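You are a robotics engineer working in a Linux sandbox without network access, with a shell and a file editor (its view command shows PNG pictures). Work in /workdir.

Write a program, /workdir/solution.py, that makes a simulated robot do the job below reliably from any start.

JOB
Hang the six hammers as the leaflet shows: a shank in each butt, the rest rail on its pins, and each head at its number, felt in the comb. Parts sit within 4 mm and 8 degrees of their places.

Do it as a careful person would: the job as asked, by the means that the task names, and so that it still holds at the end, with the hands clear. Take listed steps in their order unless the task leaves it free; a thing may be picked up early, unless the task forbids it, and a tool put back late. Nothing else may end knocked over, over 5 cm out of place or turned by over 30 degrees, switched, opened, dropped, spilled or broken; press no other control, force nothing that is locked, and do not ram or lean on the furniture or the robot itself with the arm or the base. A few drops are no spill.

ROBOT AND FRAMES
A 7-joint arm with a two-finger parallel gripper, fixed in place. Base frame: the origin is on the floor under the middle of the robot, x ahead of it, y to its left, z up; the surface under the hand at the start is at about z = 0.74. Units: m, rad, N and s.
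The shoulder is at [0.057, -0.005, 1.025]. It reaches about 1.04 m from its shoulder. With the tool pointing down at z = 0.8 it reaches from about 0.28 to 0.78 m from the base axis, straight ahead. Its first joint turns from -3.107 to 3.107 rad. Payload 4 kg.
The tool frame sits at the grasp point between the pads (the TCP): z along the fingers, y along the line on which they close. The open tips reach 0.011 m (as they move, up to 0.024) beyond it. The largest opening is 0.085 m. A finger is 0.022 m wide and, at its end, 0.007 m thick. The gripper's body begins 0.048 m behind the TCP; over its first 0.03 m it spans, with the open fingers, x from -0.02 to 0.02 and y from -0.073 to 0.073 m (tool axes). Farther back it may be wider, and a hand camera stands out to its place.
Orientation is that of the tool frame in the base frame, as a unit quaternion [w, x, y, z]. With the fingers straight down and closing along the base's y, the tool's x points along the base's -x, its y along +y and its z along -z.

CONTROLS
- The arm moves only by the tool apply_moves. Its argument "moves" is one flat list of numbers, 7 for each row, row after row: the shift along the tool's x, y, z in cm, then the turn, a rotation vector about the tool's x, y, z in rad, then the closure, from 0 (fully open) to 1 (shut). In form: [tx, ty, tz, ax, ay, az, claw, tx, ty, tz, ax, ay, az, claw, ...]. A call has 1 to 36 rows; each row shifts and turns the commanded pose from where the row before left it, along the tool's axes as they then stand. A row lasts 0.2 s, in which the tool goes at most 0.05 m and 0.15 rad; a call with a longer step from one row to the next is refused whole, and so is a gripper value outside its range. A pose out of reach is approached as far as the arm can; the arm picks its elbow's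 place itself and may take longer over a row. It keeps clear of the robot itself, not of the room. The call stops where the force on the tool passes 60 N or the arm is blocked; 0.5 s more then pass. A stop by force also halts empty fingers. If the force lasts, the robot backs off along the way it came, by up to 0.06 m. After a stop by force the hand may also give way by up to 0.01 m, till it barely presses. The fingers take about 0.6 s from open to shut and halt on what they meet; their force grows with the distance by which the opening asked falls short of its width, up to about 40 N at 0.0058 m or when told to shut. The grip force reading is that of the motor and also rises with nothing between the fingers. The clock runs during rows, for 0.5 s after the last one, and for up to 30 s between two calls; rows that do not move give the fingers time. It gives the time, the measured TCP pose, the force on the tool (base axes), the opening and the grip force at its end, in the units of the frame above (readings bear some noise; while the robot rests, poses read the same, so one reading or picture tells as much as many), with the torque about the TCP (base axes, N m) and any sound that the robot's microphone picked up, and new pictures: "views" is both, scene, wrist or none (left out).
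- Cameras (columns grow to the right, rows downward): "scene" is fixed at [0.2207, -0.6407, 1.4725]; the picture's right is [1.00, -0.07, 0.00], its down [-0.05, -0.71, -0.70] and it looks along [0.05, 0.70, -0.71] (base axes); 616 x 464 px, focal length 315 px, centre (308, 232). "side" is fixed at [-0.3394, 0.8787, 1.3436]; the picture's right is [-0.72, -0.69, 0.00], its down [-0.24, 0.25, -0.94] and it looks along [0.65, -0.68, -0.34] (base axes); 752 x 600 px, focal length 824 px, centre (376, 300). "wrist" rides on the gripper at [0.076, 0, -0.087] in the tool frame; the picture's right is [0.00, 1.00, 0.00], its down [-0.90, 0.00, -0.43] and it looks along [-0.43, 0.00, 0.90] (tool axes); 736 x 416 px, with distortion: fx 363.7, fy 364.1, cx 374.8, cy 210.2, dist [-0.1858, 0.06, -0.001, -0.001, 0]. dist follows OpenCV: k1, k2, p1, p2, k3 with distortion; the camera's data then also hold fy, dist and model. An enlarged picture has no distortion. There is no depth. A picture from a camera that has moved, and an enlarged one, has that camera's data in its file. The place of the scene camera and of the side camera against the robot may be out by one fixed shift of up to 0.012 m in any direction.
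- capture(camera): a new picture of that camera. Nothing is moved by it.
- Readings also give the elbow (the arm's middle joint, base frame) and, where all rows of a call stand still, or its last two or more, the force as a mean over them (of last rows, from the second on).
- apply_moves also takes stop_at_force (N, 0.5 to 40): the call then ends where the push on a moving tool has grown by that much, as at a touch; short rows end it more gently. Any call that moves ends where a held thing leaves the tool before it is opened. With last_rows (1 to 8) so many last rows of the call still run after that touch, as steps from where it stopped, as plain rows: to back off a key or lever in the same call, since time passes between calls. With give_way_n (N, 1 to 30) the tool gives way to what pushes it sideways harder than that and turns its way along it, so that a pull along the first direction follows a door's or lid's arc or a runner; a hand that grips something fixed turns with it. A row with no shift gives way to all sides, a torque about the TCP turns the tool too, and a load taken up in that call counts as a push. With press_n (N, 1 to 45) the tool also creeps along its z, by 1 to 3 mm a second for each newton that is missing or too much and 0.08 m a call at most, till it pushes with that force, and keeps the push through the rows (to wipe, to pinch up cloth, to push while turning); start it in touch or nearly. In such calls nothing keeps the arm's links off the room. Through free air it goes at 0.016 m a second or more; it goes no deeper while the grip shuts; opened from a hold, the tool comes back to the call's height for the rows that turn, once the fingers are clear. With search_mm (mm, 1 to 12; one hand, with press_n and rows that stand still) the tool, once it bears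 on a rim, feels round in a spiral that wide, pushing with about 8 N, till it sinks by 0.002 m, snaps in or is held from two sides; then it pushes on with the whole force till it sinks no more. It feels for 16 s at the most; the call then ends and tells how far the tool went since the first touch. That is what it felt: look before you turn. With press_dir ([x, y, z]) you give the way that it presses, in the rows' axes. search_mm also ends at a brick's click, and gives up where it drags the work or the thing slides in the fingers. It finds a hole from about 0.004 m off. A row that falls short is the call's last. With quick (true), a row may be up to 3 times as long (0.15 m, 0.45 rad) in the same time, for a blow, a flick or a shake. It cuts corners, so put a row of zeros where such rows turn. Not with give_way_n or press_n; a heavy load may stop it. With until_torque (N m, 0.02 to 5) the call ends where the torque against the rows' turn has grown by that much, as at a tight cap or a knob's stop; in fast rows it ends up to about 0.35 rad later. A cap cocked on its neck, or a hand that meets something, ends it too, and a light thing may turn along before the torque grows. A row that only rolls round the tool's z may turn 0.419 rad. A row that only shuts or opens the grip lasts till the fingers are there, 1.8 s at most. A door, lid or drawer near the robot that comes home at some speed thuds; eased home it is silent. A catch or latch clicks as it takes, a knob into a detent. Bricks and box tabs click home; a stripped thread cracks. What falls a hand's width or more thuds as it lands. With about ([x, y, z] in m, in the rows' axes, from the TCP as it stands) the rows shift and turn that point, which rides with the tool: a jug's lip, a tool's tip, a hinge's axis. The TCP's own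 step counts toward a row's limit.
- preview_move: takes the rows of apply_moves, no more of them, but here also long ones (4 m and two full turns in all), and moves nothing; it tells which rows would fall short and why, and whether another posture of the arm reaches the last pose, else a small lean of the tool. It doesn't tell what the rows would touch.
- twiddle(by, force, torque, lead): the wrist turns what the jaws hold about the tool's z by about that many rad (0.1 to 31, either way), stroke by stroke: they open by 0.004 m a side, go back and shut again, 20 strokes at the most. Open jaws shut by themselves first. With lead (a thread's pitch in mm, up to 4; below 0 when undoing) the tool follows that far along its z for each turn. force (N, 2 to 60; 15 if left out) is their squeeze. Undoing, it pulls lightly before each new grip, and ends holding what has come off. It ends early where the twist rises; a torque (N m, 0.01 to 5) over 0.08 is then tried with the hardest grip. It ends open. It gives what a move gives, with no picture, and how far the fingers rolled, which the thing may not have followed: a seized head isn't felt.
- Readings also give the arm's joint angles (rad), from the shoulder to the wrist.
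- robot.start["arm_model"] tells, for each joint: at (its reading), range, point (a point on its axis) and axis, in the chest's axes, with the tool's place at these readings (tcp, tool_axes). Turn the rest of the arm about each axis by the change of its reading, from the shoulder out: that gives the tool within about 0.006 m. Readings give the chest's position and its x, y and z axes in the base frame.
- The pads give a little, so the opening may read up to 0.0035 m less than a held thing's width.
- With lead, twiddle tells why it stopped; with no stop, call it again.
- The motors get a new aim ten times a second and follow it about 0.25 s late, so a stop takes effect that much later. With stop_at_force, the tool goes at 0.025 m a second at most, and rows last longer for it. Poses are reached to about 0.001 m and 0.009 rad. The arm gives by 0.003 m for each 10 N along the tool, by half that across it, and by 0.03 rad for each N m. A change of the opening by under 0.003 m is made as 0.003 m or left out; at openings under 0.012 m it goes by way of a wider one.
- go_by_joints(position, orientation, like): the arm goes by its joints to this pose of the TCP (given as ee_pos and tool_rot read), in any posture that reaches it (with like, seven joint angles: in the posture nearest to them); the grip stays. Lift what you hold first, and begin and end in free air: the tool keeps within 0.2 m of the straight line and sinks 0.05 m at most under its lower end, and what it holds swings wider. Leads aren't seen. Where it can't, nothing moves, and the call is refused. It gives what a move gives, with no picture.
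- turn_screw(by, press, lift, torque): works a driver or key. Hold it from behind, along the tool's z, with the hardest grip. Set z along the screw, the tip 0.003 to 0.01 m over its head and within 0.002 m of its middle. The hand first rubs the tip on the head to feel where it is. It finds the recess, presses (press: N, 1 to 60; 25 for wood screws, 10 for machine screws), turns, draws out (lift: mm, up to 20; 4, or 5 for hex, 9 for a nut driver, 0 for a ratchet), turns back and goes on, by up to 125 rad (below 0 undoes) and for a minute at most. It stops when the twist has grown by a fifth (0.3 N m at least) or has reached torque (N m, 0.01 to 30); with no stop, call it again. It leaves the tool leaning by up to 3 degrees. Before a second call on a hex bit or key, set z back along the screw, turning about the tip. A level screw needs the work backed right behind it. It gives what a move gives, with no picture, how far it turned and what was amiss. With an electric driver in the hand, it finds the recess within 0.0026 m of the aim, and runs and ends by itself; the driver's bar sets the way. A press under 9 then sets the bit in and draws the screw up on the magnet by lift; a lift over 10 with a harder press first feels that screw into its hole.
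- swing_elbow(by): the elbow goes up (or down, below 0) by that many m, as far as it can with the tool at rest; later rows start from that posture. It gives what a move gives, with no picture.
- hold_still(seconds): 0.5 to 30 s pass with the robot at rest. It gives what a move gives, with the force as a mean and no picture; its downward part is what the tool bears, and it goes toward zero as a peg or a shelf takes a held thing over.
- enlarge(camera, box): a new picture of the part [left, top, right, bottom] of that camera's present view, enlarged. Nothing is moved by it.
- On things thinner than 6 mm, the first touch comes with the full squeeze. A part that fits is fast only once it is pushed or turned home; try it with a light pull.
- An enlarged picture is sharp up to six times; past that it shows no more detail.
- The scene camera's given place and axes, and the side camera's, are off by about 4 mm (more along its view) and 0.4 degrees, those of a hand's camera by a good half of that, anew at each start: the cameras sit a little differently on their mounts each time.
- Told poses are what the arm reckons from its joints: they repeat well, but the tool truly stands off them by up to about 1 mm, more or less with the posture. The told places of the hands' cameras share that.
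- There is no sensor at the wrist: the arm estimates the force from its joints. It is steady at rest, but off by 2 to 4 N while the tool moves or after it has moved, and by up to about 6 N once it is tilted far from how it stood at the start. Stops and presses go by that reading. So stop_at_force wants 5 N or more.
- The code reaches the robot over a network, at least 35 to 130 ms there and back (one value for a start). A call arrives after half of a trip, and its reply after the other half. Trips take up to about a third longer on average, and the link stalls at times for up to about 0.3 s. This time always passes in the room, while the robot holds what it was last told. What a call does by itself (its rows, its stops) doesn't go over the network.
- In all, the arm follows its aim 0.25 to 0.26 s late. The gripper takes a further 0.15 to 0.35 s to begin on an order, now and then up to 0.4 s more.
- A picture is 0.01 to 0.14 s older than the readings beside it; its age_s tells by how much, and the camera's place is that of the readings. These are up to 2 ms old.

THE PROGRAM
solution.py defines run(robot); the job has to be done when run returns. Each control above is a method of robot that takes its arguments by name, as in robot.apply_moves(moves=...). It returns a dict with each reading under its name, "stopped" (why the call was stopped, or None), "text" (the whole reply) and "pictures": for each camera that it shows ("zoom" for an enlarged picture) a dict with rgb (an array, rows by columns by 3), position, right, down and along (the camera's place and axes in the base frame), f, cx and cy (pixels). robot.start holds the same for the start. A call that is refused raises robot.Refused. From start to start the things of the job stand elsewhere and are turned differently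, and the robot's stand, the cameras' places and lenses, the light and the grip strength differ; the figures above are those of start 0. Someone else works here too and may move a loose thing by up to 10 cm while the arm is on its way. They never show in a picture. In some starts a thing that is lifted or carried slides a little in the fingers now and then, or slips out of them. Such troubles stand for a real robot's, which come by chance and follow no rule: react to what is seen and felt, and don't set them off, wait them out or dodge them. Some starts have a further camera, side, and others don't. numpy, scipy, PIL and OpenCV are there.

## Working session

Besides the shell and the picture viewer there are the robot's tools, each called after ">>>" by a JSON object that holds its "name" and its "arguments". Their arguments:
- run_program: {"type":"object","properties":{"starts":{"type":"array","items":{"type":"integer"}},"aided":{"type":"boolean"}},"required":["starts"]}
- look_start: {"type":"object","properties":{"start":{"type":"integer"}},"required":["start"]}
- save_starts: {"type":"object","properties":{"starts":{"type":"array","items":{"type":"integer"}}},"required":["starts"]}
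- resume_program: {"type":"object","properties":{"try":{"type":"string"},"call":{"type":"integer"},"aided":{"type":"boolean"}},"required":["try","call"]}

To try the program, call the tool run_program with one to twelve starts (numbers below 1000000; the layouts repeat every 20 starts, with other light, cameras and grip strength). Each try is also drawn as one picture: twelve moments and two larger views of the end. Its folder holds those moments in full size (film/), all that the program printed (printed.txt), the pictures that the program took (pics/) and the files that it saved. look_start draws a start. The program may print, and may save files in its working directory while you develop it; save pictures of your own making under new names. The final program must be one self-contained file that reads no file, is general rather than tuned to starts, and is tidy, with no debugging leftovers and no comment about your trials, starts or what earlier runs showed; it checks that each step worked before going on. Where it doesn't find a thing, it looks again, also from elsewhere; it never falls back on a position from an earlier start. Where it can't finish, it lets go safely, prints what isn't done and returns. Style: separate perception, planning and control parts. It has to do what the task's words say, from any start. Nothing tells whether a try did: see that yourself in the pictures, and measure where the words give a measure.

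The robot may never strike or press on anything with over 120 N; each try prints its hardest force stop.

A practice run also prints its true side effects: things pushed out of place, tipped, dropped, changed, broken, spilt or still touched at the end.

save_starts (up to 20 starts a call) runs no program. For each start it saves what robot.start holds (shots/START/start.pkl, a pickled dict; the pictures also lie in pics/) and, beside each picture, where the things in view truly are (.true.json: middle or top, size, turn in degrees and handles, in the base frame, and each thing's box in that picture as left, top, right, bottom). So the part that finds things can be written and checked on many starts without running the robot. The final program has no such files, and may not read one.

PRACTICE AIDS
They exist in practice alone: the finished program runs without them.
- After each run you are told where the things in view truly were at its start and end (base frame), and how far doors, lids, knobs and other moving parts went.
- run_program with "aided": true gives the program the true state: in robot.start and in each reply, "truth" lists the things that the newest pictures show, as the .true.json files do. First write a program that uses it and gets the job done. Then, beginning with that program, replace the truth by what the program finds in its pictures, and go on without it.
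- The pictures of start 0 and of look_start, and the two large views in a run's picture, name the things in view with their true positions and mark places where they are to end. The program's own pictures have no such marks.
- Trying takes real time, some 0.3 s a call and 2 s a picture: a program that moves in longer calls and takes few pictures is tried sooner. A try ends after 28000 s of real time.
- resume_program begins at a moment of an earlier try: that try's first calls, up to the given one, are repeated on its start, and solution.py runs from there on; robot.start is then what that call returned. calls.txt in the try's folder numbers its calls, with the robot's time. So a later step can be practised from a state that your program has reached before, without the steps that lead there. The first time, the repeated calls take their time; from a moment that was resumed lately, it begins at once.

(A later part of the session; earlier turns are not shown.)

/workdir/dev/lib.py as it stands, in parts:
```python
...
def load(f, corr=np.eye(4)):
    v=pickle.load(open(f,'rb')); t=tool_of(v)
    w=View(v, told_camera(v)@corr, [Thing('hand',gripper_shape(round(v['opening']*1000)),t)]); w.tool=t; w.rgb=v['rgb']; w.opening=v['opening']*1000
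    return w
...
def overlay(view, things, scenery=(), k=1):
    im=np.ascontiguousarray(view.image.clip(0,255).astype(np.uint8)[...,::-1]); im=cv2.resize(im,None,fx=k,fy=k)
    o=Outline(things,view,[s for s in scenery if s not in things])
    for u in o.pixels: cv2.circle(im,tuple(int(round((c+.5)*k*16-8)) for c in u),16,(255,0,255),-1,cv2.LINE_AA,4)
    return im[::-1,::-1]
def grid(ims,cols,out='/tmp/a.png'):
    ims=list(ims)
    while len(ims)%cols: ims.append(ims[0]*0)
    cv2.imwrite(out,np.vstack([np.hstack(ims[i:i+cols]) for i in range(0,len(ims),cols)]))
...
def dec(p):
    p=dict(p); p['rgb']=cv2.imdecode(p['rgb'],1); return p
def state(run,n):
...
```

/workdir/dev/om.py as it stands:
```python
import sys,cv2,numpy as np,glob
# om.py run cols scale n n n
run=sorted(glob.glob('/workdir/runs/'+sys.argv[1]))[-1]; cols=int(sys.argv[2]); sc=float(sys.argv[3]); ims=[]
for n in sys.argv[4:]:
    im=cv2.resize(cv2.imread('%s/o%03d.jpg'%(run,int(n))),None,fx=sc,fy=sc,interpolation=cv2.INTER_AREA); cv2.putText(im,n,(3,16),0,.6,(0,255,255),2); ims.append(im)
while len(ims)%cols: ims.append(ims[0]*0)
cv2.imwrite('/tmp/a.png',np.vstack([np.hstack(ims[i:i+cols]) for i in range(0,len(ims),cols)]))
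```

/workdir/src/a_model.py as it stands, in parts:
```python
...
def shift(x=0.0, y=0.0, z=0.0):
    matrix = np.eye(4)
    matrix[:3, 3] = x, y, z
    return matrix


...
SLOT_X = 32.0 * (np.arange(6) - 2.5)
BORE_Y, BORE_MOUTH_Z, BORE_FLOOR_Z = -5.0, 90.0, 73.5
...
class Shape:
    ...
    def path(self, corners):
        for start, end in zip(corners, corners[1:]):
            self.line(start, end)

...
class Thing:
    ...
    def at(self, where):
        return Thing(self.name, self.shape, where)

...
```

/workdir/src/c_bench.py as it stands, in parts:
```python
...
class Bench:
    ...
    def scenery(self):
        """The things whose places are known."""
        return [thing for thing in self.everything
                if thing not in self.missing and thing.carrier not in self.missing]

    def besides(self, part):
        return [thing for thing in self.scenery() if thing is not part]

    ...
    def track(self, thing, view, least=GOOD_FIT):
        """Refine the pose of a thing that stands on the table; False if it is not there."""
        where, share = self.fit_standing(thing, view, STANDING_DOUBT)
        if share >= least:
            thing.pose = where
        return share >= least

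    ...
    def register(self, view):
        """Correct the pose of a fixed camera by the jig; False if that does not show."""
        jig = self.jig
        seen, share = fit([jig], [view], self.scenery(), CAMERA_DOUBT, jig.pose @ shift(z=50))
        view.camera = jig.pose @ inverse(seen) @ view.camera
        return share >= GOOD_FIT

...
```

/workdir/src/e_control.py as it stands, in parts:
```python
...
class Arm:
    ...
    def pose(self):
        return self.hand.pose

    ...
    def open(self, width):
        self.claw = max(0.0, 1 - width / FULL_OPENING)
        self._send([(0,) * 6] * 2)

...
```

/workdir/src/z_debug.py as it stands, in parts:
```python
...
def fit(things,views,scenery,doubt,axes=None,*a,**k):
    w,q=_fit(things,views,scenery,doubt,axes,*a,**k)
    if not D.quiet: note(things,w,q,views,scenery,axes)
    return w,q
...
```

```bash
cd /workdir; ls runs | tail -12; d=$(ls -d runs/025*107*); echo $d; cat $d/printed.txt | head -40; grep -n "PIC 4[0-9] \|PIC 5[0-9] \|PIC 6[0-4] " $d/log.txt | head -30
```

```text
022_start102
022_start104
023_start102
024_start102
025_start101
025_start104
025_start105
025_start106
025_start107
025_start108
025_start109
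025_start110
runs/025_start107
drops {'shank 6': 0.11, 'the rail': 0.96, 'head 5': 0.19}
t=51 pic 18 call 47 setback: shank 1 does not sit at its place
t=138 pic 35 call 97 setback: shank 2 does not sit at its place
t=216 pic 54 call 156 setback: shank 3 does not go home
t=237 pic 62 call 181 setback: shank 3 does not go home
t=254 pic 67 call 197 setback: shank 3 does not go home
t=371 pic 86 call 268 setback: shank 3 does not go home
t=392 pic 94 call 293 setback: shank 3 does not go home
t=408 pic 100 call 311 setback: shank 3 does not go home
t=512 pic 119 call 375 setback: shank 3 does not go home
t=533 pic 128 call 402 setback: shank 3 does not sit at its place
t=1129 pic 195 call 596 setback: cannot find shank 3
Stopped: cannot find shank 3. Not hung: shank 3, shank 4, shank 5, shank 6, the rail, head 1, head 2, head 3, head 4, head 5, head 6.
end t=1133 pics 195 calls 597
197:PIC 40 f=363 t=155 call 107
199:PIC 41 f=363 t=157 call 109
201:PIC 42 f=363 t=159 call 111
209:PIC 43 f=1151 t=165 call 113
212:PIC 44 f=930 t=176 call 116
214:PIC 45 f=932 t=178 call 118
223:PIC 46 f=576 t=183 call 122
233:PIC 47 f=363 t=195 call 129
235:PIC 48 f=497 t=195 call 130
241:PIC 49 f=498 t=198 call 133
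247:PIC 50 f=499 t=200 call 136
256:PIC 51 f=492 t=205 call 142
263:PIC 52 f=496 t=208 call 146
269:PIC 53 f=490 t=209 call 149
275:PIC 54 f=484 t=211 call 152
286:PIC 55 f=363 t=217 call 158
288:PIC 56 f=479 t=217 call 159
294:PIC 57 f=483 t=220 call 162
300:PIC 58 f=481 t=223 call 165
306:PIC 59 f=473 t=225 call 168
312:PIC 60 f=466 t=227 call 171
318:PIC 61 f=459 t=228 call 174
324:PIC 62 f=453 t=230 call 177
335:PIC 63 f=363 t=239 call 183
337:PIC 64 f=456 t=239 call 184
```

```bash
cd /workdir; d=runs/025_start107; sed -n 223,335p $d/log.txt | sed -e 's/ q [-0-9. ]*held/ held/' | cut -c1-190; python dev/om.py 025_start107 2 1 48 50 51 54
```

```text
PIC 46 f=576 t=183 call 122
   fit  stand q=0.81 [-0.6  0.1 -0.9] [-0.   0.2  0.2] 1
   fit shank  q=0.78 [0.1 0.  0. ] [-0.1 -0.1 -0. ] 1
  mv 2   [545.8 271.2 894.6] F [-0.7  2.2 -0.9] op 19.2 S532 e0.4 q 0.19 0.68 -0.55 1.53 0.48 0.89 2.67   
  mv 12 g [545.  272.4 844. ] F [-0.7  0.4  1. ] op 19.2 S518 e0.4 q 0.23 0.74 -0.49 1.58 0.52 0.76 2.63   
  mv 2 g [545.1 272.4 844.2] F [-0.6  0.4  1.1] op 19.2 S518 e0.4 q 0.22 0.74 -0.49 1.58 0.52 0.76 2.63   
  mv 2   [545.1 272.4 844.2] F [-0.8  0.3  1. ] op 5.6 S518 e0.4 q 0.22 0.74 -0.49 1.58 0.52 0.76 2.63   
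  mv 7 g [545.5 272.  872.3] F [-0.5  0.8 -1.6] op 5.6 S525 e0.4 held@jig [-206.  -238.2   38.6] [-0.3  0.1 22.4]  
== place_shank shank 3
  mv 14   [ 773.    87.  1051.3] F [-0.2  0.3 -0.5] op 5.6 S716 e0.5 held@jig [-15.7  -5.6 217.6] [ 4.9  0.2 -0.2]  
PIC 47 f=363 t=195 call 129
   fit    jig q=0.59 [ 0.2  0.2 -0.5] [-0.  -0.1  0.1] 1
PIC 48 f=497 t=195 call 130
   fit    jig q=0.75 [-0.1  0.  -0.6] [-0.1 -0.   0. ] 1
   fit    jig q=0.45 [  5.7 -11.6  11.3] [0.4 0.8 0.4] aside
   hold shank  q=0.40 [0.1 0.3 0. ] [ 0.2 -0.  -0. ] 2
   TRUE-est [ 0.2 -0.5  0.8] tilt 5 est 5.2
  mv 7   [782.   88.2 954. ] F [-0.2  1.3 -0.7] op 5.6 S713 e0.5 held@jig [-16.2  -5.3 120.9] [-0.1  0.1  0. ]  
PIC 49 f=498 t=198 call 133
   fit    jig q=0.66 [-0.2  0.   0.7] [ 0.   0.1 -0.1] 1
   fit    jig q=0.45 [  5.7 -11.4  10.4] [0.2 0.7 0.4] aside
   hold shank  q=0.57 [-0.1  0.3  0. ] [ 0.2  0.1 -0. ] 2
   TRUE-est [ 0.2 -1.   0.3] tilt 0 est 0.2
  mv 7 g [781.7  88.3 927. ] F [-1.2  0.3  0.1] op 5.6 S705 e0.5 held@jig [-16.3  -5.3  93.2] [0.1 0.1 0.1]  
PIC 50 f=499 t=200 call 136
   fit    jig q=0.63 [0.1 0.1 0.2] [ 0.1 -0.1 -0.1] 1
   fit    jig q=0.46 [  5.9 -11.5  10.1] [0.1 0.7 0.5] aside
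   hold shank  q=0.54 [ 0.1 -1.6 -0.5] [-1.4 -0.1 -0. ] 2
   TRUE-est [ 0.3 -0.4 -0.2] tilt 0 est 1.3
  mv 2 g [781.7  88.9 927.7] F [-0.3 -1.  -0.5] op 5.6 S698 e0.5 held@jig [-16.7  -4.8  93.2] [-0.2  0.1 -0.3]  
  mv 2 g [780.6  87.7 927.8] F [-0.2  0.  -1. ] op 5.6 S697 e0.5 held@jig [-15.5  -5.9  93.3] [-0.2  0.1 -0.3]  
  mv 2 g [781.6  88.9 926.5] F [-1.3 -0.6 -0.7] op 5.6 S698 e0.5 held@jig [-16.7  -4.9  92. ] [-0.2  0.1 -0.3]  
  mv 2 g [781.6  88.  928. ] F [-0.6  0.  -1.2] op 5.6 S698 e0.5 held@jig [-15.8  -4.9  93.5] [-0.2  0.1 -0.3]  
PIC 51 f=492 t=205 call 142
   fit    jig q=0.63 [-0.  -0.1 -0.1] [-0. -0.  0.] 1
   fit    jig q=0.46 [  5.7 -11.3  10.2] [0.1 0.7 0.5] aside
   hold shank  q=0.48 [-0.   1.2 -0.1] [0.6 0.  0. ] 2
   TRUE-est [ 0.  -0.9 -0.1] tilt 1 est 0.6
  mv 2 g [780.4  89.  927.5] F [-0.5 -0.1 -0.8] op 5.6 S699 e0.5 held@jig [-16.8  -5.6  93.1] [0.  0.1 0.3]  
  mv 2 g [780.8  88.  927.4] F [ 0.   0.2 -0.8] op 5.6 S700 e0.5 held@jig [-15.8  -5.2  93. ] [0.  0.1 0.2]  
PIC 52 f=496 t=208 call 146
   fit    jig q=0.63 [ 0.1  0.3 -0.2] [ 0. -0. -0.] 1
   fit    jig q=0.46 [  5.7 -11.5  10.4] [0.1 0.7 0.5] aside
   hold shank  q=0.50 [-0.1 -1.6 -0.4] [-1.3  0.1  0. ] 2
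   TRUE-est [ 0.  -0.3  0.9] tilt 1 est 1.1
  mv 2 g [780.6  88.9 927.2] F [-0.9 -0.4  0.3] op 5.6 S694 e0.4 held@jig [-16.2  -5.6  92.7] [-0.2 -0.2  0.3]  
PIC 53 f=490 t=209 call 149
   fit    jig q=0.64 [-0.3 -0.1 -0.3] [0.  0.1 0.1] 1
   fit    jig q=0.45 [  5.9 -11.4  10.8] [0.1 0.6 0.4] aside
   hold shank  q=0.51 [ 0.1 -1.6 -0.5] [-1.3 -0.1 -0. ] 2
   TRUE-est [-0.3 -0.5  1.5] tilt 2 est 1.5
  mv 2 g [779.7  87.9 927.7] F [0.3 0.6 0.5] op 5.6 S684 e0.4 held@jig [-15.8  -5.   93.1] [ 0.2  0.2 -0.3]  
PIC 54 f=484 t=211 call 152
   fit    jig q=0.64 [-0.   0.1  0.8] [ 0.  0. -0.] 1
   fit    jig q=0.45 [  5.8 -11.5   9.9] [0.1 0.7 0.4] aside
   hold shank  q=0.52 [-0.  -1.7  0.1] [-0.9 -0.   0. ] 2
   TRUE-est [0.  1.  0.9] tilt 4 est 0.6
  mv 2 g [780.5  88.5 928.1] F [0.4 0.3 0. ] op 5.6 S681 e0.4 held@jig [-15.8  -4.8  92.8] [-0.1 -0.2 -0. ]  
  mv 17 g [780.   88.4 923.8] F [-0.2  0.1  0.8] op 5.6 S680 e0.4 held@jig [-15.7  -5.3  88.5] [-0.1 -0.2 -0. ] stopped in row 7: the force on the tool  
  mv 3   [780.5  88.3 932. ] F [-0.9 -0.2 -0.9] op 5.6 S682 e0.4 held@jig [-15.6  -4.6  96.7] [ 0.  -0.2 -0. ]  
!! SETBACK shank 3 does not go home
== place_shank shank 3
  mv 5   [ 776.2   88.3 1054. ] F [ 0.  -0.2 -1.3] op 5.6 S713 e0.5 held@jig [-15.8  -5.  218.9] [ 2.1 -0.   0. ]  
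PIC 55 f=363 t=217 call 158
   fit    jig q=0.59 [ 0.2  0.4 -0.7] [0.  0.  0.1] 1
PIC 56 f=479 t=217 call 159
   fit    jig q=0.74 [0.1 0.4 0.5] [ 0.1 -0.  -0. ] 1
   fit    jig q=0.44 [  5.4 -12.2  10.3] [0.1 0.7 0.3] aside
   hold shank  q=0.37 [ 0.2  1.6 -0.2] [ 0.6 -0.1  0. ] 2
   TRUE-est [ 0.3 -0.7  0.5] tilt 6 est 2.9
  mv 7   [779.7  88.5 955.9] F [-1.3  1.6 -1. ] op 5.6 S690 e0.4 held@jig [-16.5  -4.9 120.5] [ 0.2  0.  -0.1]  
PIC 57 f=483 t=220 call 162
   fit    jig q=0.64 [-0.  -0.7 -0.2] [-0.  -0.  -0.1] 1
   fit    jig q=0.45 [  5.8 -11.7  10.4] [-0.   0.6  0.4] aside
   hold shank  q=0.40 [-0.1 -0.3  0. ] [-0.2 -0.   0. ] 2
   TRUE-est [-0.4 -0.2  0.8] tilt 4 est 0.3
  mv 7 g [779.7  87.7 927.8] F [-0.2 -0.3  1.7] op 5.6 S682 e0.4 held@jig [-15.7  -5.   92.7] [-0.1  0.   0. ]  
PIC 58 f=481 t=223 call 165
   fit    jig q=0.63 [ 0.  -0.4  0. ] [-0.1 -0.1 -0. ] 1
   fit    jig q=0.45 [  5.7 -11.2  10.4] [0.1 0.7 0.5] aside
   hold shank  q=0.48 [-0.1 -2.4 -0.1] [-1.6  0.1  0. ] 2
   TRUE-est [-0.2  0.8  1. ] tilt 4 est 1.5
  mv 2 g [779.4  88.1 928.9] F [-1.3  0.5 -0.3] op 5.6 S675 e0.4 held@jig [-16.3  -5.3  93.7] [-0.3  0.3  0.2]  
PIC 59 f=473 t=225 call 168
   fit    jig q=0.64 [-0.1  0.2  0. ] [0.  0.1 0.1] 1
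   fit    jig q=0.46 [  5.7 -11.4  10.3] [0.1 0.7 0.4] aside
   hold shank  q=0.47 [ 0.3 -2.3  0.1] [-1.2 -0.2 -0. ] 2
   TRUE-est [0.2 1.4 0.7] tilt 5 est 1.3
  mv 2 g [779.2  88.4 928. ] F [-0.6 -0.7 -0.8] op 5.6 S665 e0.4 held@jig [-15.5  -4.9  93.1] [ 0.3 -0.4  0.1]  
PIC 60 f=466 t=227 call 171
   fit    jig q=0.65 [0.3 0.2 0.1] [ 0.  -0.1 -0. ] 1
   fit    jig q=0.45 [  5.5 -11.5  10.2] [0.1 0.8 0.4] aside
   hold shank  q=0.47 [-0.2 -2.3 -0.3] [-1.8  0.2  0. ] 2
   TRUE-est [0.2 1.8 0.9] tilt 7 est 1.4
  mv 2 g [778.8  88.3 928.4] F [-1.1  0.1 -1.3] op 5.6 S656 e0.4 held@jig [-16.6  -5.2  93.1] [-0.   0.4  0.1]  
PIC 61 f=459 t=228 call 174
   fit    jig q=0.64 [-0.1  0.3  0.1] [ 0.1  0.  -0. ] 1
   fit    jig q=0.46 [  5.6 -11.8  10.1] [-0.   0.8  0.5] aside
   hold shank  q=0.46 [ 0.5 -2.  -0.4] [-1.6 -0.4  0. ] 2
   TRUE-est [-0.6  2.6  1.8] tilt 8 est 1.4
  mv 2 g [778.7  88.1 928.6] F [ 0.  -0.1 -0.6] op 5.6 S648 e0.4 held@jig [-15.7  -4.9  92.9] [-0.2 -0.1 -0. ]  
PIC 62 f=453 t=230 call 177
   fit    jig q=0.63 [-0.4 -0.6 -0.4] [-0.1  0.2 -0. ] 1
   fit    jig q=0.45 [  5.8 -11.2  10.6] [0.1 0.6 0.4] aside
   hold shank  q=0.40 [-0.1  1.4 -0. ] [0.7 0.  0. ] 2
   TRUE-est [0.2 1.9 2.4] tilt 10 est 0.9
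  mv 2 g [777.6  87.9 927.5] F [ 0.2 -1.2 -1. ] op 5.6 S650 e0.4 held@jig [-16.3  -5.1  92.2] [0.1 0.2 0.1]  
  mv 17 g [779.4  88.3 902.6] F [-1.2  0.9  6. ] op 5.6 S643 e0.4 held@jig [-16.6  -2.8  67.3] [0.4 0.2 0.1]  
  mv 7   [778.6  88.3 927.5] F [-0.5  0.1 -2. ] op 5.6 S651 e0.4 held@jig [-16.6  -4.2  92.2] [0.  0.2 0.1]  
!! SETBACK shank 3 does not go home
== place_shank shank 3
  mv 5   [ 777.9   89.3 1053.8] F [-1.7  1.7 -1.2] op 5.6 S699 e0.4 held@jig [-16.8  -4.6 218.5] [-0.1 -0.3  0.1]  
PIC 63 f=363 t=239 call 183
```

View /tmp/a.png

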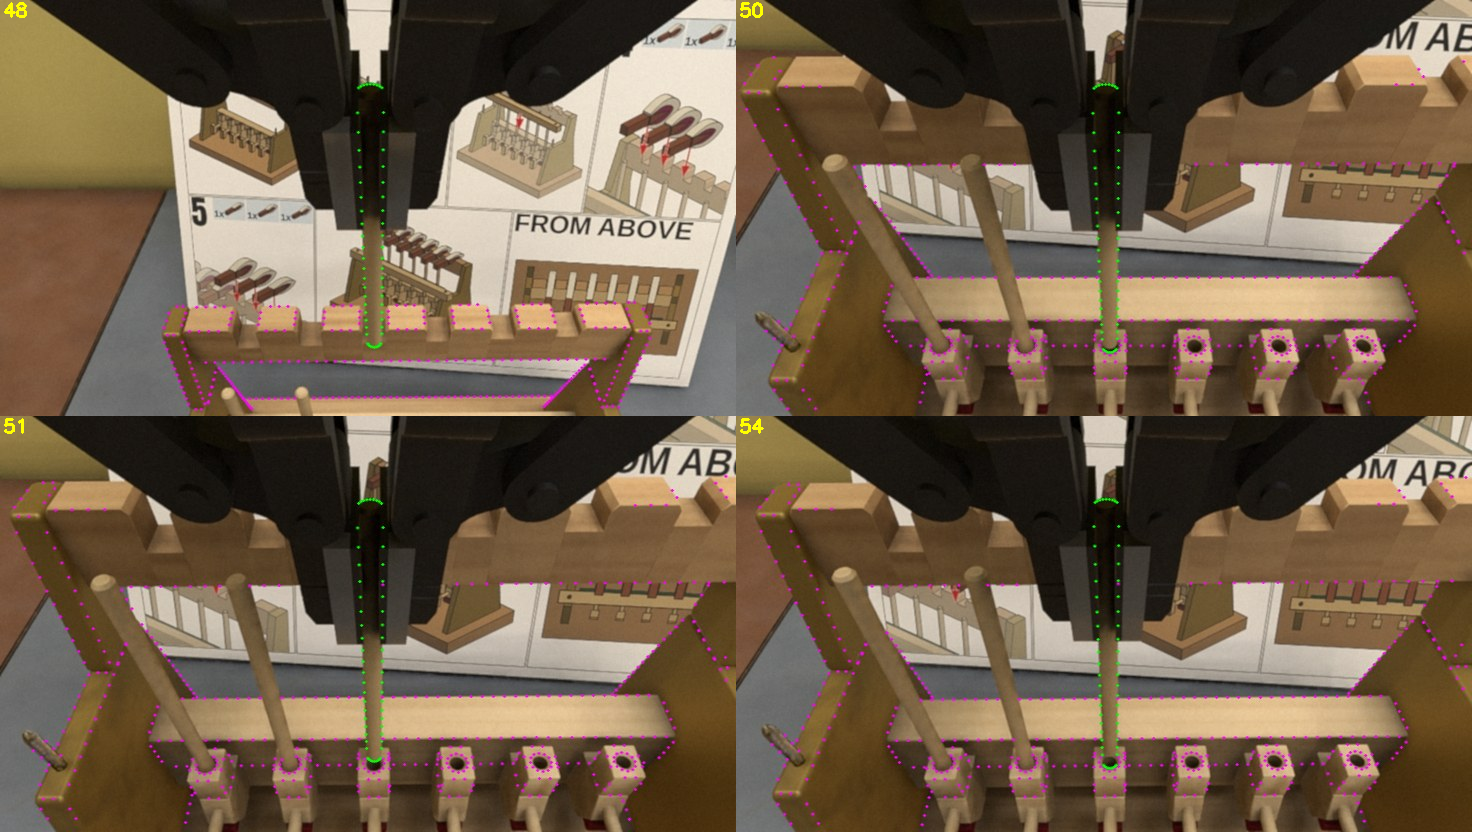

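```bash
cd /workdir; cat > dev/t14.py <<'E'
exec(open('/workdir/dev/lib.py').read())
import os
def blur(rgb):
    g=rgb.astype(np.float32).mean(2)
    def grad(s):
        b=cv2.GaussianBlur(g,(0,0),s); return np.hypot(cv2.Sobel(b,-1,1,0,ksize=1),cv2.Sobel(b,-1,0,1,ksize=1))/2
    a,b=grad(0.8),grad(2.0)
    m=(b>np.percentile(b,99))&(a>=cv2.dilate(a,np.ones((3,3)))*0.9)
    r=np.median(a[m]/b[m]); s2=(4-r*r*.64)/(r*r-1)
    n=np.median(np.abs(g-cv2.GaussianBlur(g,(0,0),1.5)))*1.48
    return np.sqrt(max(s2,0)),n,np.median(g)
seen=set()
for d in sorted(glob.glob('/workdir/runs/0[12]*')):
    st=d.split('start')[1]
    if st in seen or not os.path.exists(d+'/v020.pkl'): continue
    out=[]
    for pre in 'vs':
        R=[]
        for f in sorted(glob.glob(d+'/%s0[0-4]*.pkl'%pre))[8:20]:
            v=pickle.load(open(f,'rb')); p=dec(v['pic'] if pre=='v' else v); R.append(blur(p['rgb']))
        out.append(np.median(R,0) if R else None)
    seen.add(st); print(os.path.basename(d),*out)
E
python dev/t14.py
```

```text
011_start0 [ 0.79  1.49 93.17] None
012_start6 [ 0.73  2.04 89.17] None
012_start7 [ 0.81  1.44 88.33] None
013_start23 [ 1.02  2.24 82.83] None
013_start25 [  1.17   1.7  105.17] None
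013_start26 [ 0.82  2.51 83.17] None
013_start32 [ 0.57  1.4  90.33] None
014_start27 [  0.98   1.04 108.83] [ 0.44  1.65 83.33]
014_start29 [  0.79   1.09 115.33] [  0.     2.73 104.33]
016_start21 [ 0.52  0.88 77.  ] None
016_start34 [ 0.69  0.85 78.17] None
017_start51 [  1.02   1.7  100.33] [  0.57   3.63 136.67]
017_start53 [  0.7    1.2  102.33] [  0.63   1.53 108.5 ]
017_start54 [  1.02   0.96 105.  ] [  0.38   3.25 112.83]
017_start55 [ 1.07  1.35 80.33] [ 0.25  1.67 88.67]
017_start56 [ 0.61  1.15 97.83] [ 0.66  1.45 94.67]
017_start57 [ 0.83  2.2  95.33] [  0.5    3.19 109.5 ]
017_start58 [ 1.05  1.11 78.  ] [ 0.28  2.98 95.17]
017_start59 [ 0.72  2.43 74.67] [  0.56   2.51 103.  ]
017_start60 [ 0.67  0.99 79.  ] [  0.67   1.43 109.33]
017_start61 [  0.67   1.67 104.  ] [  0.33   3.47 111.67]
017_start62 [ 0.83  0.93 81.17] [ 0.32  2.69 95.33]
017_start64 [  1.14   2.42 107.5 ] [  0.38   1.39 109.17]
021_start100 [ 0.91  1.33 85.17] None
021_start101 [ 0.51  1.43 98.33] None
021_start102 [ 0.84  1.58 77.83] [ 0.47  2.98 93.33]
021_start103 [ 0.58  1.43 82.83] [ 0.48  1.62 78.5 ]
022_start104 [ 0.77  1.56 86.  ] [  0.49   2.33 103.67]
025_start105 [  1.14   2.43 121.33] [  0.59   1.47 118.  ]
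025_start106 [  1.12   1.49 110.33] [  0.66   2.97 102.83]
025_start107 [  0.95   1.83 104.67] [ 0.28  1.46 96.83]
025_start108 [ 1.02  1.36 91.67] [ 0.62  2.69 92.5 ]
025_start109 [  0.68   1.38 101.  ] [  0.47   1.27 101.83]
025_start110 [ 0.69  1.9  96.67] [  0.55   1.54 122.17]
```

```bash
cd /workdir; d=runs/025_start107; grep -A5 "^PIC 18 \|^PIC 35 " $d/log.txt | cut -c1-150; sed -n 1,60p $d/log.txt | grep -v "^  mv" | cut -c1-120; python dev/om.py 025_start107 2 1 18 35 2 3
```

```text
PIC 18 f=705 t=51 call 46
   fit    jig q=0.70 [ 0.2  0.  -0.2] [-0.  -0.1 -0.1] 1
   fit    jig q=0.46 [  5.4 -11.4  10.3] [0.2 0.8 0.5] aside
   fit shank  q=0.46 [0.1 0.  0.4] [-0.3  0.1  0. ] 2
!! SETBACK shank 1 does not sit at its place
== search shank 1
--
PIC 35 f=707 t=138 call 96
   fit    jig q=0.68 [-0.4  0.3 -0. ] [0.  0.1 0. ] 1
   fit    jig q=0.46 [  5.8 -11.8  10.5] [0.1 0.5 0.3] aside
   fit shank  q=0.38 [0.1 0.  0.2] [-0.3 -0.1 -0. ] 2
!! SETBACK shank 2 does not sit at its place
== search shank 2
PIC 1 f=977 t=1 call 2
   fit   pads q=0.73 [ 0.   1.  -2.2] [ 0.1 -0.  -0. ] 1
== find 
PIC 2 f=363 t=4 call 4
   fit    jig q=0.50 [14.5  2.2  1.7] [ 0.3  0.  -4.6] 1
   fit    jig q=0.31 [-14.6  -2.7   0.7] [-0.2 -0.1 -4.5] 1
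PIC 3 f=838 t=4 call 5
   fit    jig q=0.58 [ 0.1  2.3 -0.4] [ 0.2  0.1 -0.1] 1
   fit  stand q=0.67 [3.1 2.2 0.3] [-0.1 -0.1 -2.6] 1
   fit  stand q=0.67 [-3.1 -2.2  0.3] [ 0.1  0.1 -2.6] 1
   fit  stand q=0.08 [ 9.5 -9.3 -0.4] [0.  0.  0.4] 1
   fit  stand q=0.08 [-9.4  9.2 -0.4] [-0.  -0.   0.6] 1
PIC 4 f=1254 t=4 call 6
   fit  stand q=0.75 [0.1 0.  1.3] [ 0.1  0.1 -0.1] 1
   fit d rack q=0.67 [ 2.3 -2.1  0.9] [ 0.1 -0.   1.8] 1
   fit d rack q=0.52 [-2.2 -4.6  0.5] [0.1 0.2 1.7] 1
PIC 5 f=1405 t=4 call 7
   fit d rack q=0.72 [ 0.3  1.  -1. ] [-0.  -0.3 -0.1] 1
   fit e rail q=0.64 [-1.  -2.8 -0.1] [ 0.1 -0.   1.1] 1
   fit e rail q=0.50 [1.1 2.6 0.4] [-0.1  0.   0.9] 1
   fit e rail q=0.00 [0. 0. 0.] [ 0.  0. -0.] 1
   fit e rail q=0.00 [0. 0. 0.] [ 0.  0. -0.] 1
   fit e rail q=0.05 [0.  0.5 0.1] [ 0.  -0.  -0.2] 1
   fit e rail q=0.07 [-0.1 -0.5  0. ] [-0.   0.  -0.2] 1
PIC 6 f=834 t=4 call 8
   fit e rail q=0.74 [-0.3  1.  -0.3] [ 0.1  0.1 -0.3] 1
== read_heads
PIC 7 f=640 t=11 call 11
   fit d rack q=0.70 [ 0.4 -0.2 -0.5] [-0.   0.2  0.1] 1
== fetch_shank shank 1
PIC 8 f=558 t=15 call 15
   fit  stand q=0.75 [ 0.1 -0.3 -1.1] [-0.1 -0.  -0.1] 1
   fit shank  q=0.58 [ 0. -0. -0.] [ 0. -0. -0.] 1
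== place_shank shank 1
PIC 9 f=363 t=28 call 23
   fit    jig q=0.36 [ 0.1 -0.4 -1.1] [-0.3 -0.   0.2] 1
== find 
PIC 10 f=363 t=30 call 25
PIC 11 f=795 t=30 call 26
   fit    jig q=0.39 [ 0.8 -0.2 -0.5] [-0.2 -0.1  0.1] 1
   fit    jig q=0.52 [-1.7  0.2 -0.2] [ 0.2 -0.1 -0.7] 1
   fit    jig q=0.18 [1.3 0.8 2.6] [ 0.4 -0.  -0.7] 1
   fit    jig q=0.28 [-2.9  1.3  0.7] [ 0.3 -0.   3.4] 1
   fit    jig q=0.14 [13.5 -2.4  0.3] [0.1 0.2 3.4] 1
PIC 12 f=793 t=30 call 27
```

View /tmp/a.png

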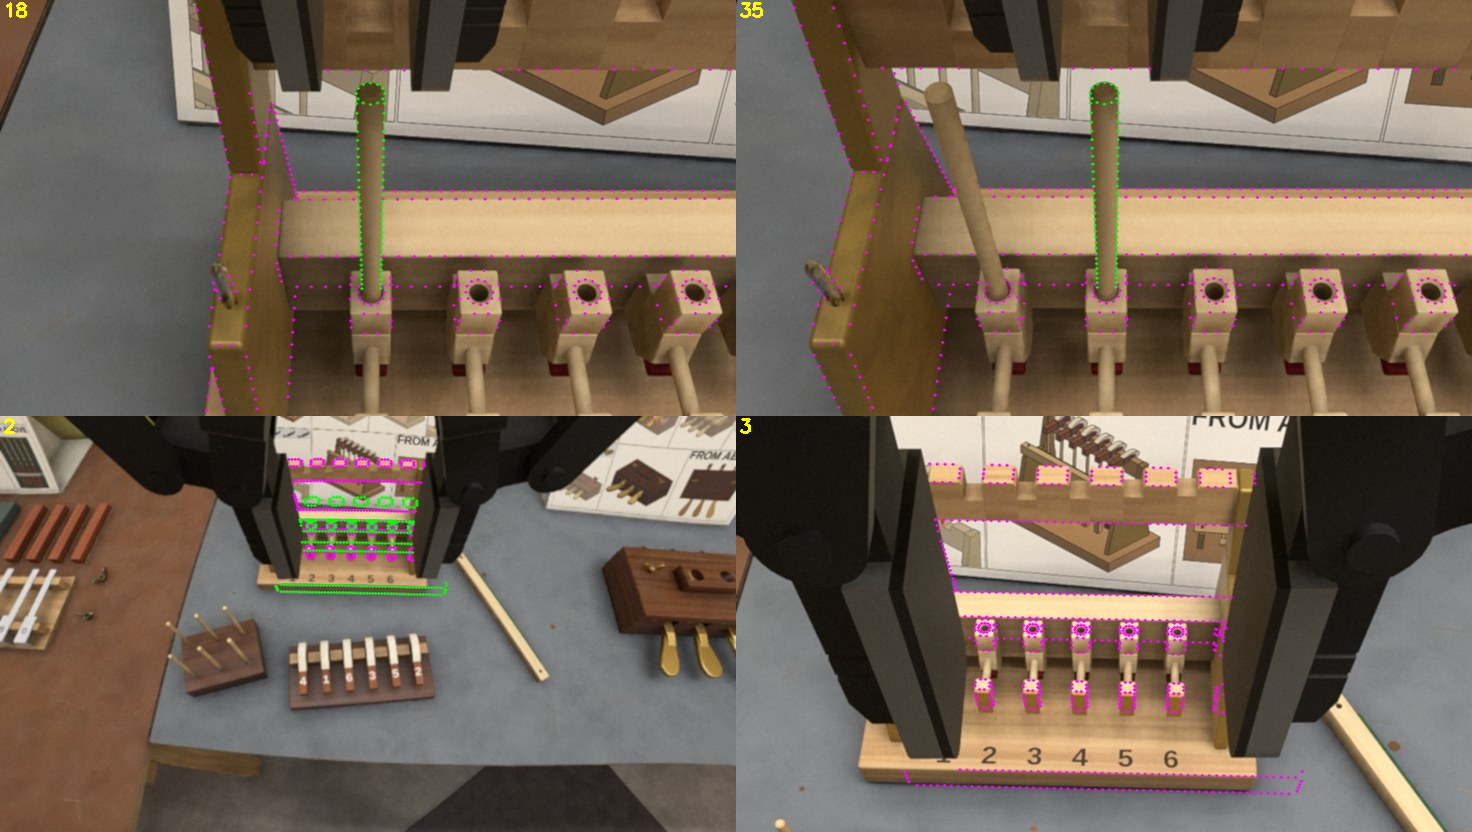

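```bash
cd /workdir; nproc; cat > dev/t15.py <<'E'
exec(open('/workdir/dev/lib.py').read())
import os,re
from multiprocessing import Pool
cv2.setNumThreads(1)
def job(d):
    L=open(d+'/log.txt').read().split('\n'); out=[]; n=0; nm=None
    for i,l in enumerate(L):
        if l.startswith('== place_shank'): nm=l[15:]
        if l.startswith(('== place_rail','== fetch_rail')): break
        if l.startswith('== let_go') and nm:
            nxt=[x for x in L[i:i+6] if x.startswith('PIC')]
            if not nxt: continue
            n=int(nxt[0].split()[1])
            try: b,hand,held,w,s,T=state(os.path.basename(d),n)
            except Exception as e: continue
            sh=[x for x in b.shanks if x.name==nm][0]
            if sh.carrier is not b.jig: continue
            b.track(b.jig,w); b.missing.discard(sh); sh.pose=b.jig.pose@shift(SLOT_X[int(nm[-1])-1],BORE_Y,BORE_FLOOR_Z)
            reg = s is not None and b.register(s)
            def q(views,t): return fit([t],views,b.besides(sh),(0.2,0.2,1.5,0.012,0.012,1e-4),t.pose@shift(z=8),0.15)[1]
            e=sh.at(sh.pose@shift(32))
            out.append((os.path.basename(d),n,q([w],sh),q([s],sh) if reg else -1,q([w,s],sh) if reg else -1,*((q([w],e),q([s],e) if reg else -1,q([w,s],e) if reg else -1) if nm[-1]!='6' else (-1,-1,-1))))
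    return out
ds=[d for d in sorted(glob.glob('/workdir/runs/0[12]*')) if d.split('/')[-1][:3] in('017','021','025')]
with Pool(4) as p: R=p.map(job,ds)
for r in R:
    if r:
        A=np.array([x[2:] for x in r]); A[A<0]=np.nan
        print(r[0][0],len(r),'min present w,s,both',np.nanmin(A[:,:3],0),'max absent',np.nanmax(A[:,3:],0))
E
OMP_NUM_THREADS=1 python dev/t15.py 2>/dev/null
```

```text
2
```

```bash
cd /workdir; sed -i 's/Pool(4)/Pool(2)/' dev/t15.py; grep -A6 -m2 "^== let_go" runs/025_start107/log.txt | cut -c1-100; OMP_NUM_THREADS=1 python dev/t15.py 2>&1 | tail -5
```

```text
== let_go jig 16 44
  mv 2   [781.2 152.2 907.6] F [-0.3  0.   1. ] op 16.0 S712 e0.5 q 0.13 1.11 -0.44 0.50 0.45 1.40 2
  mv 10 g [781.  152.5 951. ] F [-0.2  1.9 -0.4] op 16.0 S724 e0.5 q 0.16 1.12 -0.43 0.34 0.44 1.54 
PIC 18 f=705 t=51 call 46
   fit    jig q=0.70 [ 0.2  0.  -0.2] [-0.  -0.1 -0.1] 1
   fit    jig q=0.46 [  5.4 -11.4  10.3] [0.2 0.8 0.5] aside
   fit shank  q=0.46 [0.1 0.  0.4] [-0.3  0.1  0. ] 2
--
== let_go jig 16 44
  mv 2   [782.  120.4 908.7] F [0.7 0.9 0.1] op 16.0 S703 e0.4 q 0.07 1.08 -0.43 0.58 0.43 1.35 2.86
  mv 10 g [782.4 119.8 952.5] F [-0.3 -0.9 -0.6] op 16.0 S716 e0.5 q 0.09 1.07 -0.43 0.45 0.42 1.48 
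PIC 35 f=707 t=138 call 96
   fit    jig q=0.68 [-0.4  0.3 -0. ] [0.  0.1 0. ] 1
   fit    jig q=0.46 [  5.8 -11.8  10.5] [0.1 0.5 0.3] aside
   fit shank  q=0.38 [0.1 0.  0.2] [-0.3 -0.1 -0. ] 2
    return self._map_async(func, iterable, mapstar, chunksize).get()
           ~~~~~~~~~~~~~~~~~~~~~~~~~~~~~~~~~~~~~~~~~~~~~~~~~~~~~~~^^
    raise self._value
IndexError: list index out of range
```

```bash
cd /workdir; python - <<'E'
s=open('dev/t15.py').read()
s=s.replace("sh=[x for x in b.shanks if x.name==nm][0]","sh=[x for x in b.shanks if x.name==nm.strip()]\n            if not sh: continue\n            sh=sh[0]").replace("nm=l[15:]","nm=l[15:].strip()")
open('dev/t15.py','w').write(s)
E
OMP_NUM_THREADS=1 python dev/t15.py 2>&1 | grep -v Warn | tail -30
```

```text
  print(r[0][0],len(r),'min present w,s,both',np.nanmin(A[:,:3],0),'max absent',np.nanmax(A[:,3:],0))
021_start100 1 min present w,s,both [0.77 0.74 0.76] max absent [0.03 0.07 0.06]
021_start102 4 min present w,s,both [0.79 0.66 0.75] max absent [0.04 0.17 0.11]
021_start103 6 min present w,s,both [0.72 0.63 0.69] max absent [0.07 0.15 0.13]
025_start101 6 min present w,s,both [0.75 0.66 0.74] max absent [0.06 0.09 0.12]
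025_start104 6 min present w,s,both [0.79 0.42 0.67] max absent [0.07 0.22 0.15]
025_start105 6 min present w,s,both [0.69 0.59 0.65] max absent [0.1  0.13 0.12]
025_start106 4 min present w,s,both [0.65 0.69 0.69] max absent [0.05 0.16 0.15]
025_start107 3 min present w,s,both [0.23  nan  nan] max absent [0.31  nan  nan]
025_start108 6 min present w,s,both [0.67 0.59 0.67] max absent [0.09 0.15 0.12]
025_start109 6 min present w,s,both [0.73 0.54 0.73] max absent [0.08 0.2  0.12]
025_start110 6 min present w,s,both [0.83 0.55 0.76] max absent [0.08 0.06 0.06]
```

```bash
cd /workdir; sed -i 's/\[hand,Thing(.wrist.,WRIST,v\[.tool.\])\])/[hand,Thing("wrist",WRIST,v["tool"])],0.3)/' dev/lib.py; cat > dev/t16.py <<'E'
exec(open('/workdir/dev/lib.py').read())
ims=[]
for n in (35,50):
    b,hand,held,w,s,T=state('025_start107',n); b.missing=set()
    b.track(b.jig,w); print(b.register(s))
    sh=held or b.shanks[1]
    print([fit([sh],v,b.besides(sh),(0.2,0.2,1.5,0.012,0.012,1e-4),sh.pose@shift(z=8),0.15)[1] for v in ([w],[s],[w,s])])
    ims+= [np.ascontiguousarray(s.image.clip(0,255).astype(np.uint8)[...,::-1]),overlay(s,[b.jig,sh],b.scenery())[::-1,::-1]]
grid(ims,2)
E
python dev/t16.py
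```

```text
True
[0.7252590349496641, 0.025867924355159812, 0.3808517228671339]
True
[0.5777423209745367, 0.13764147873764954, 0.4376332148152165]
```

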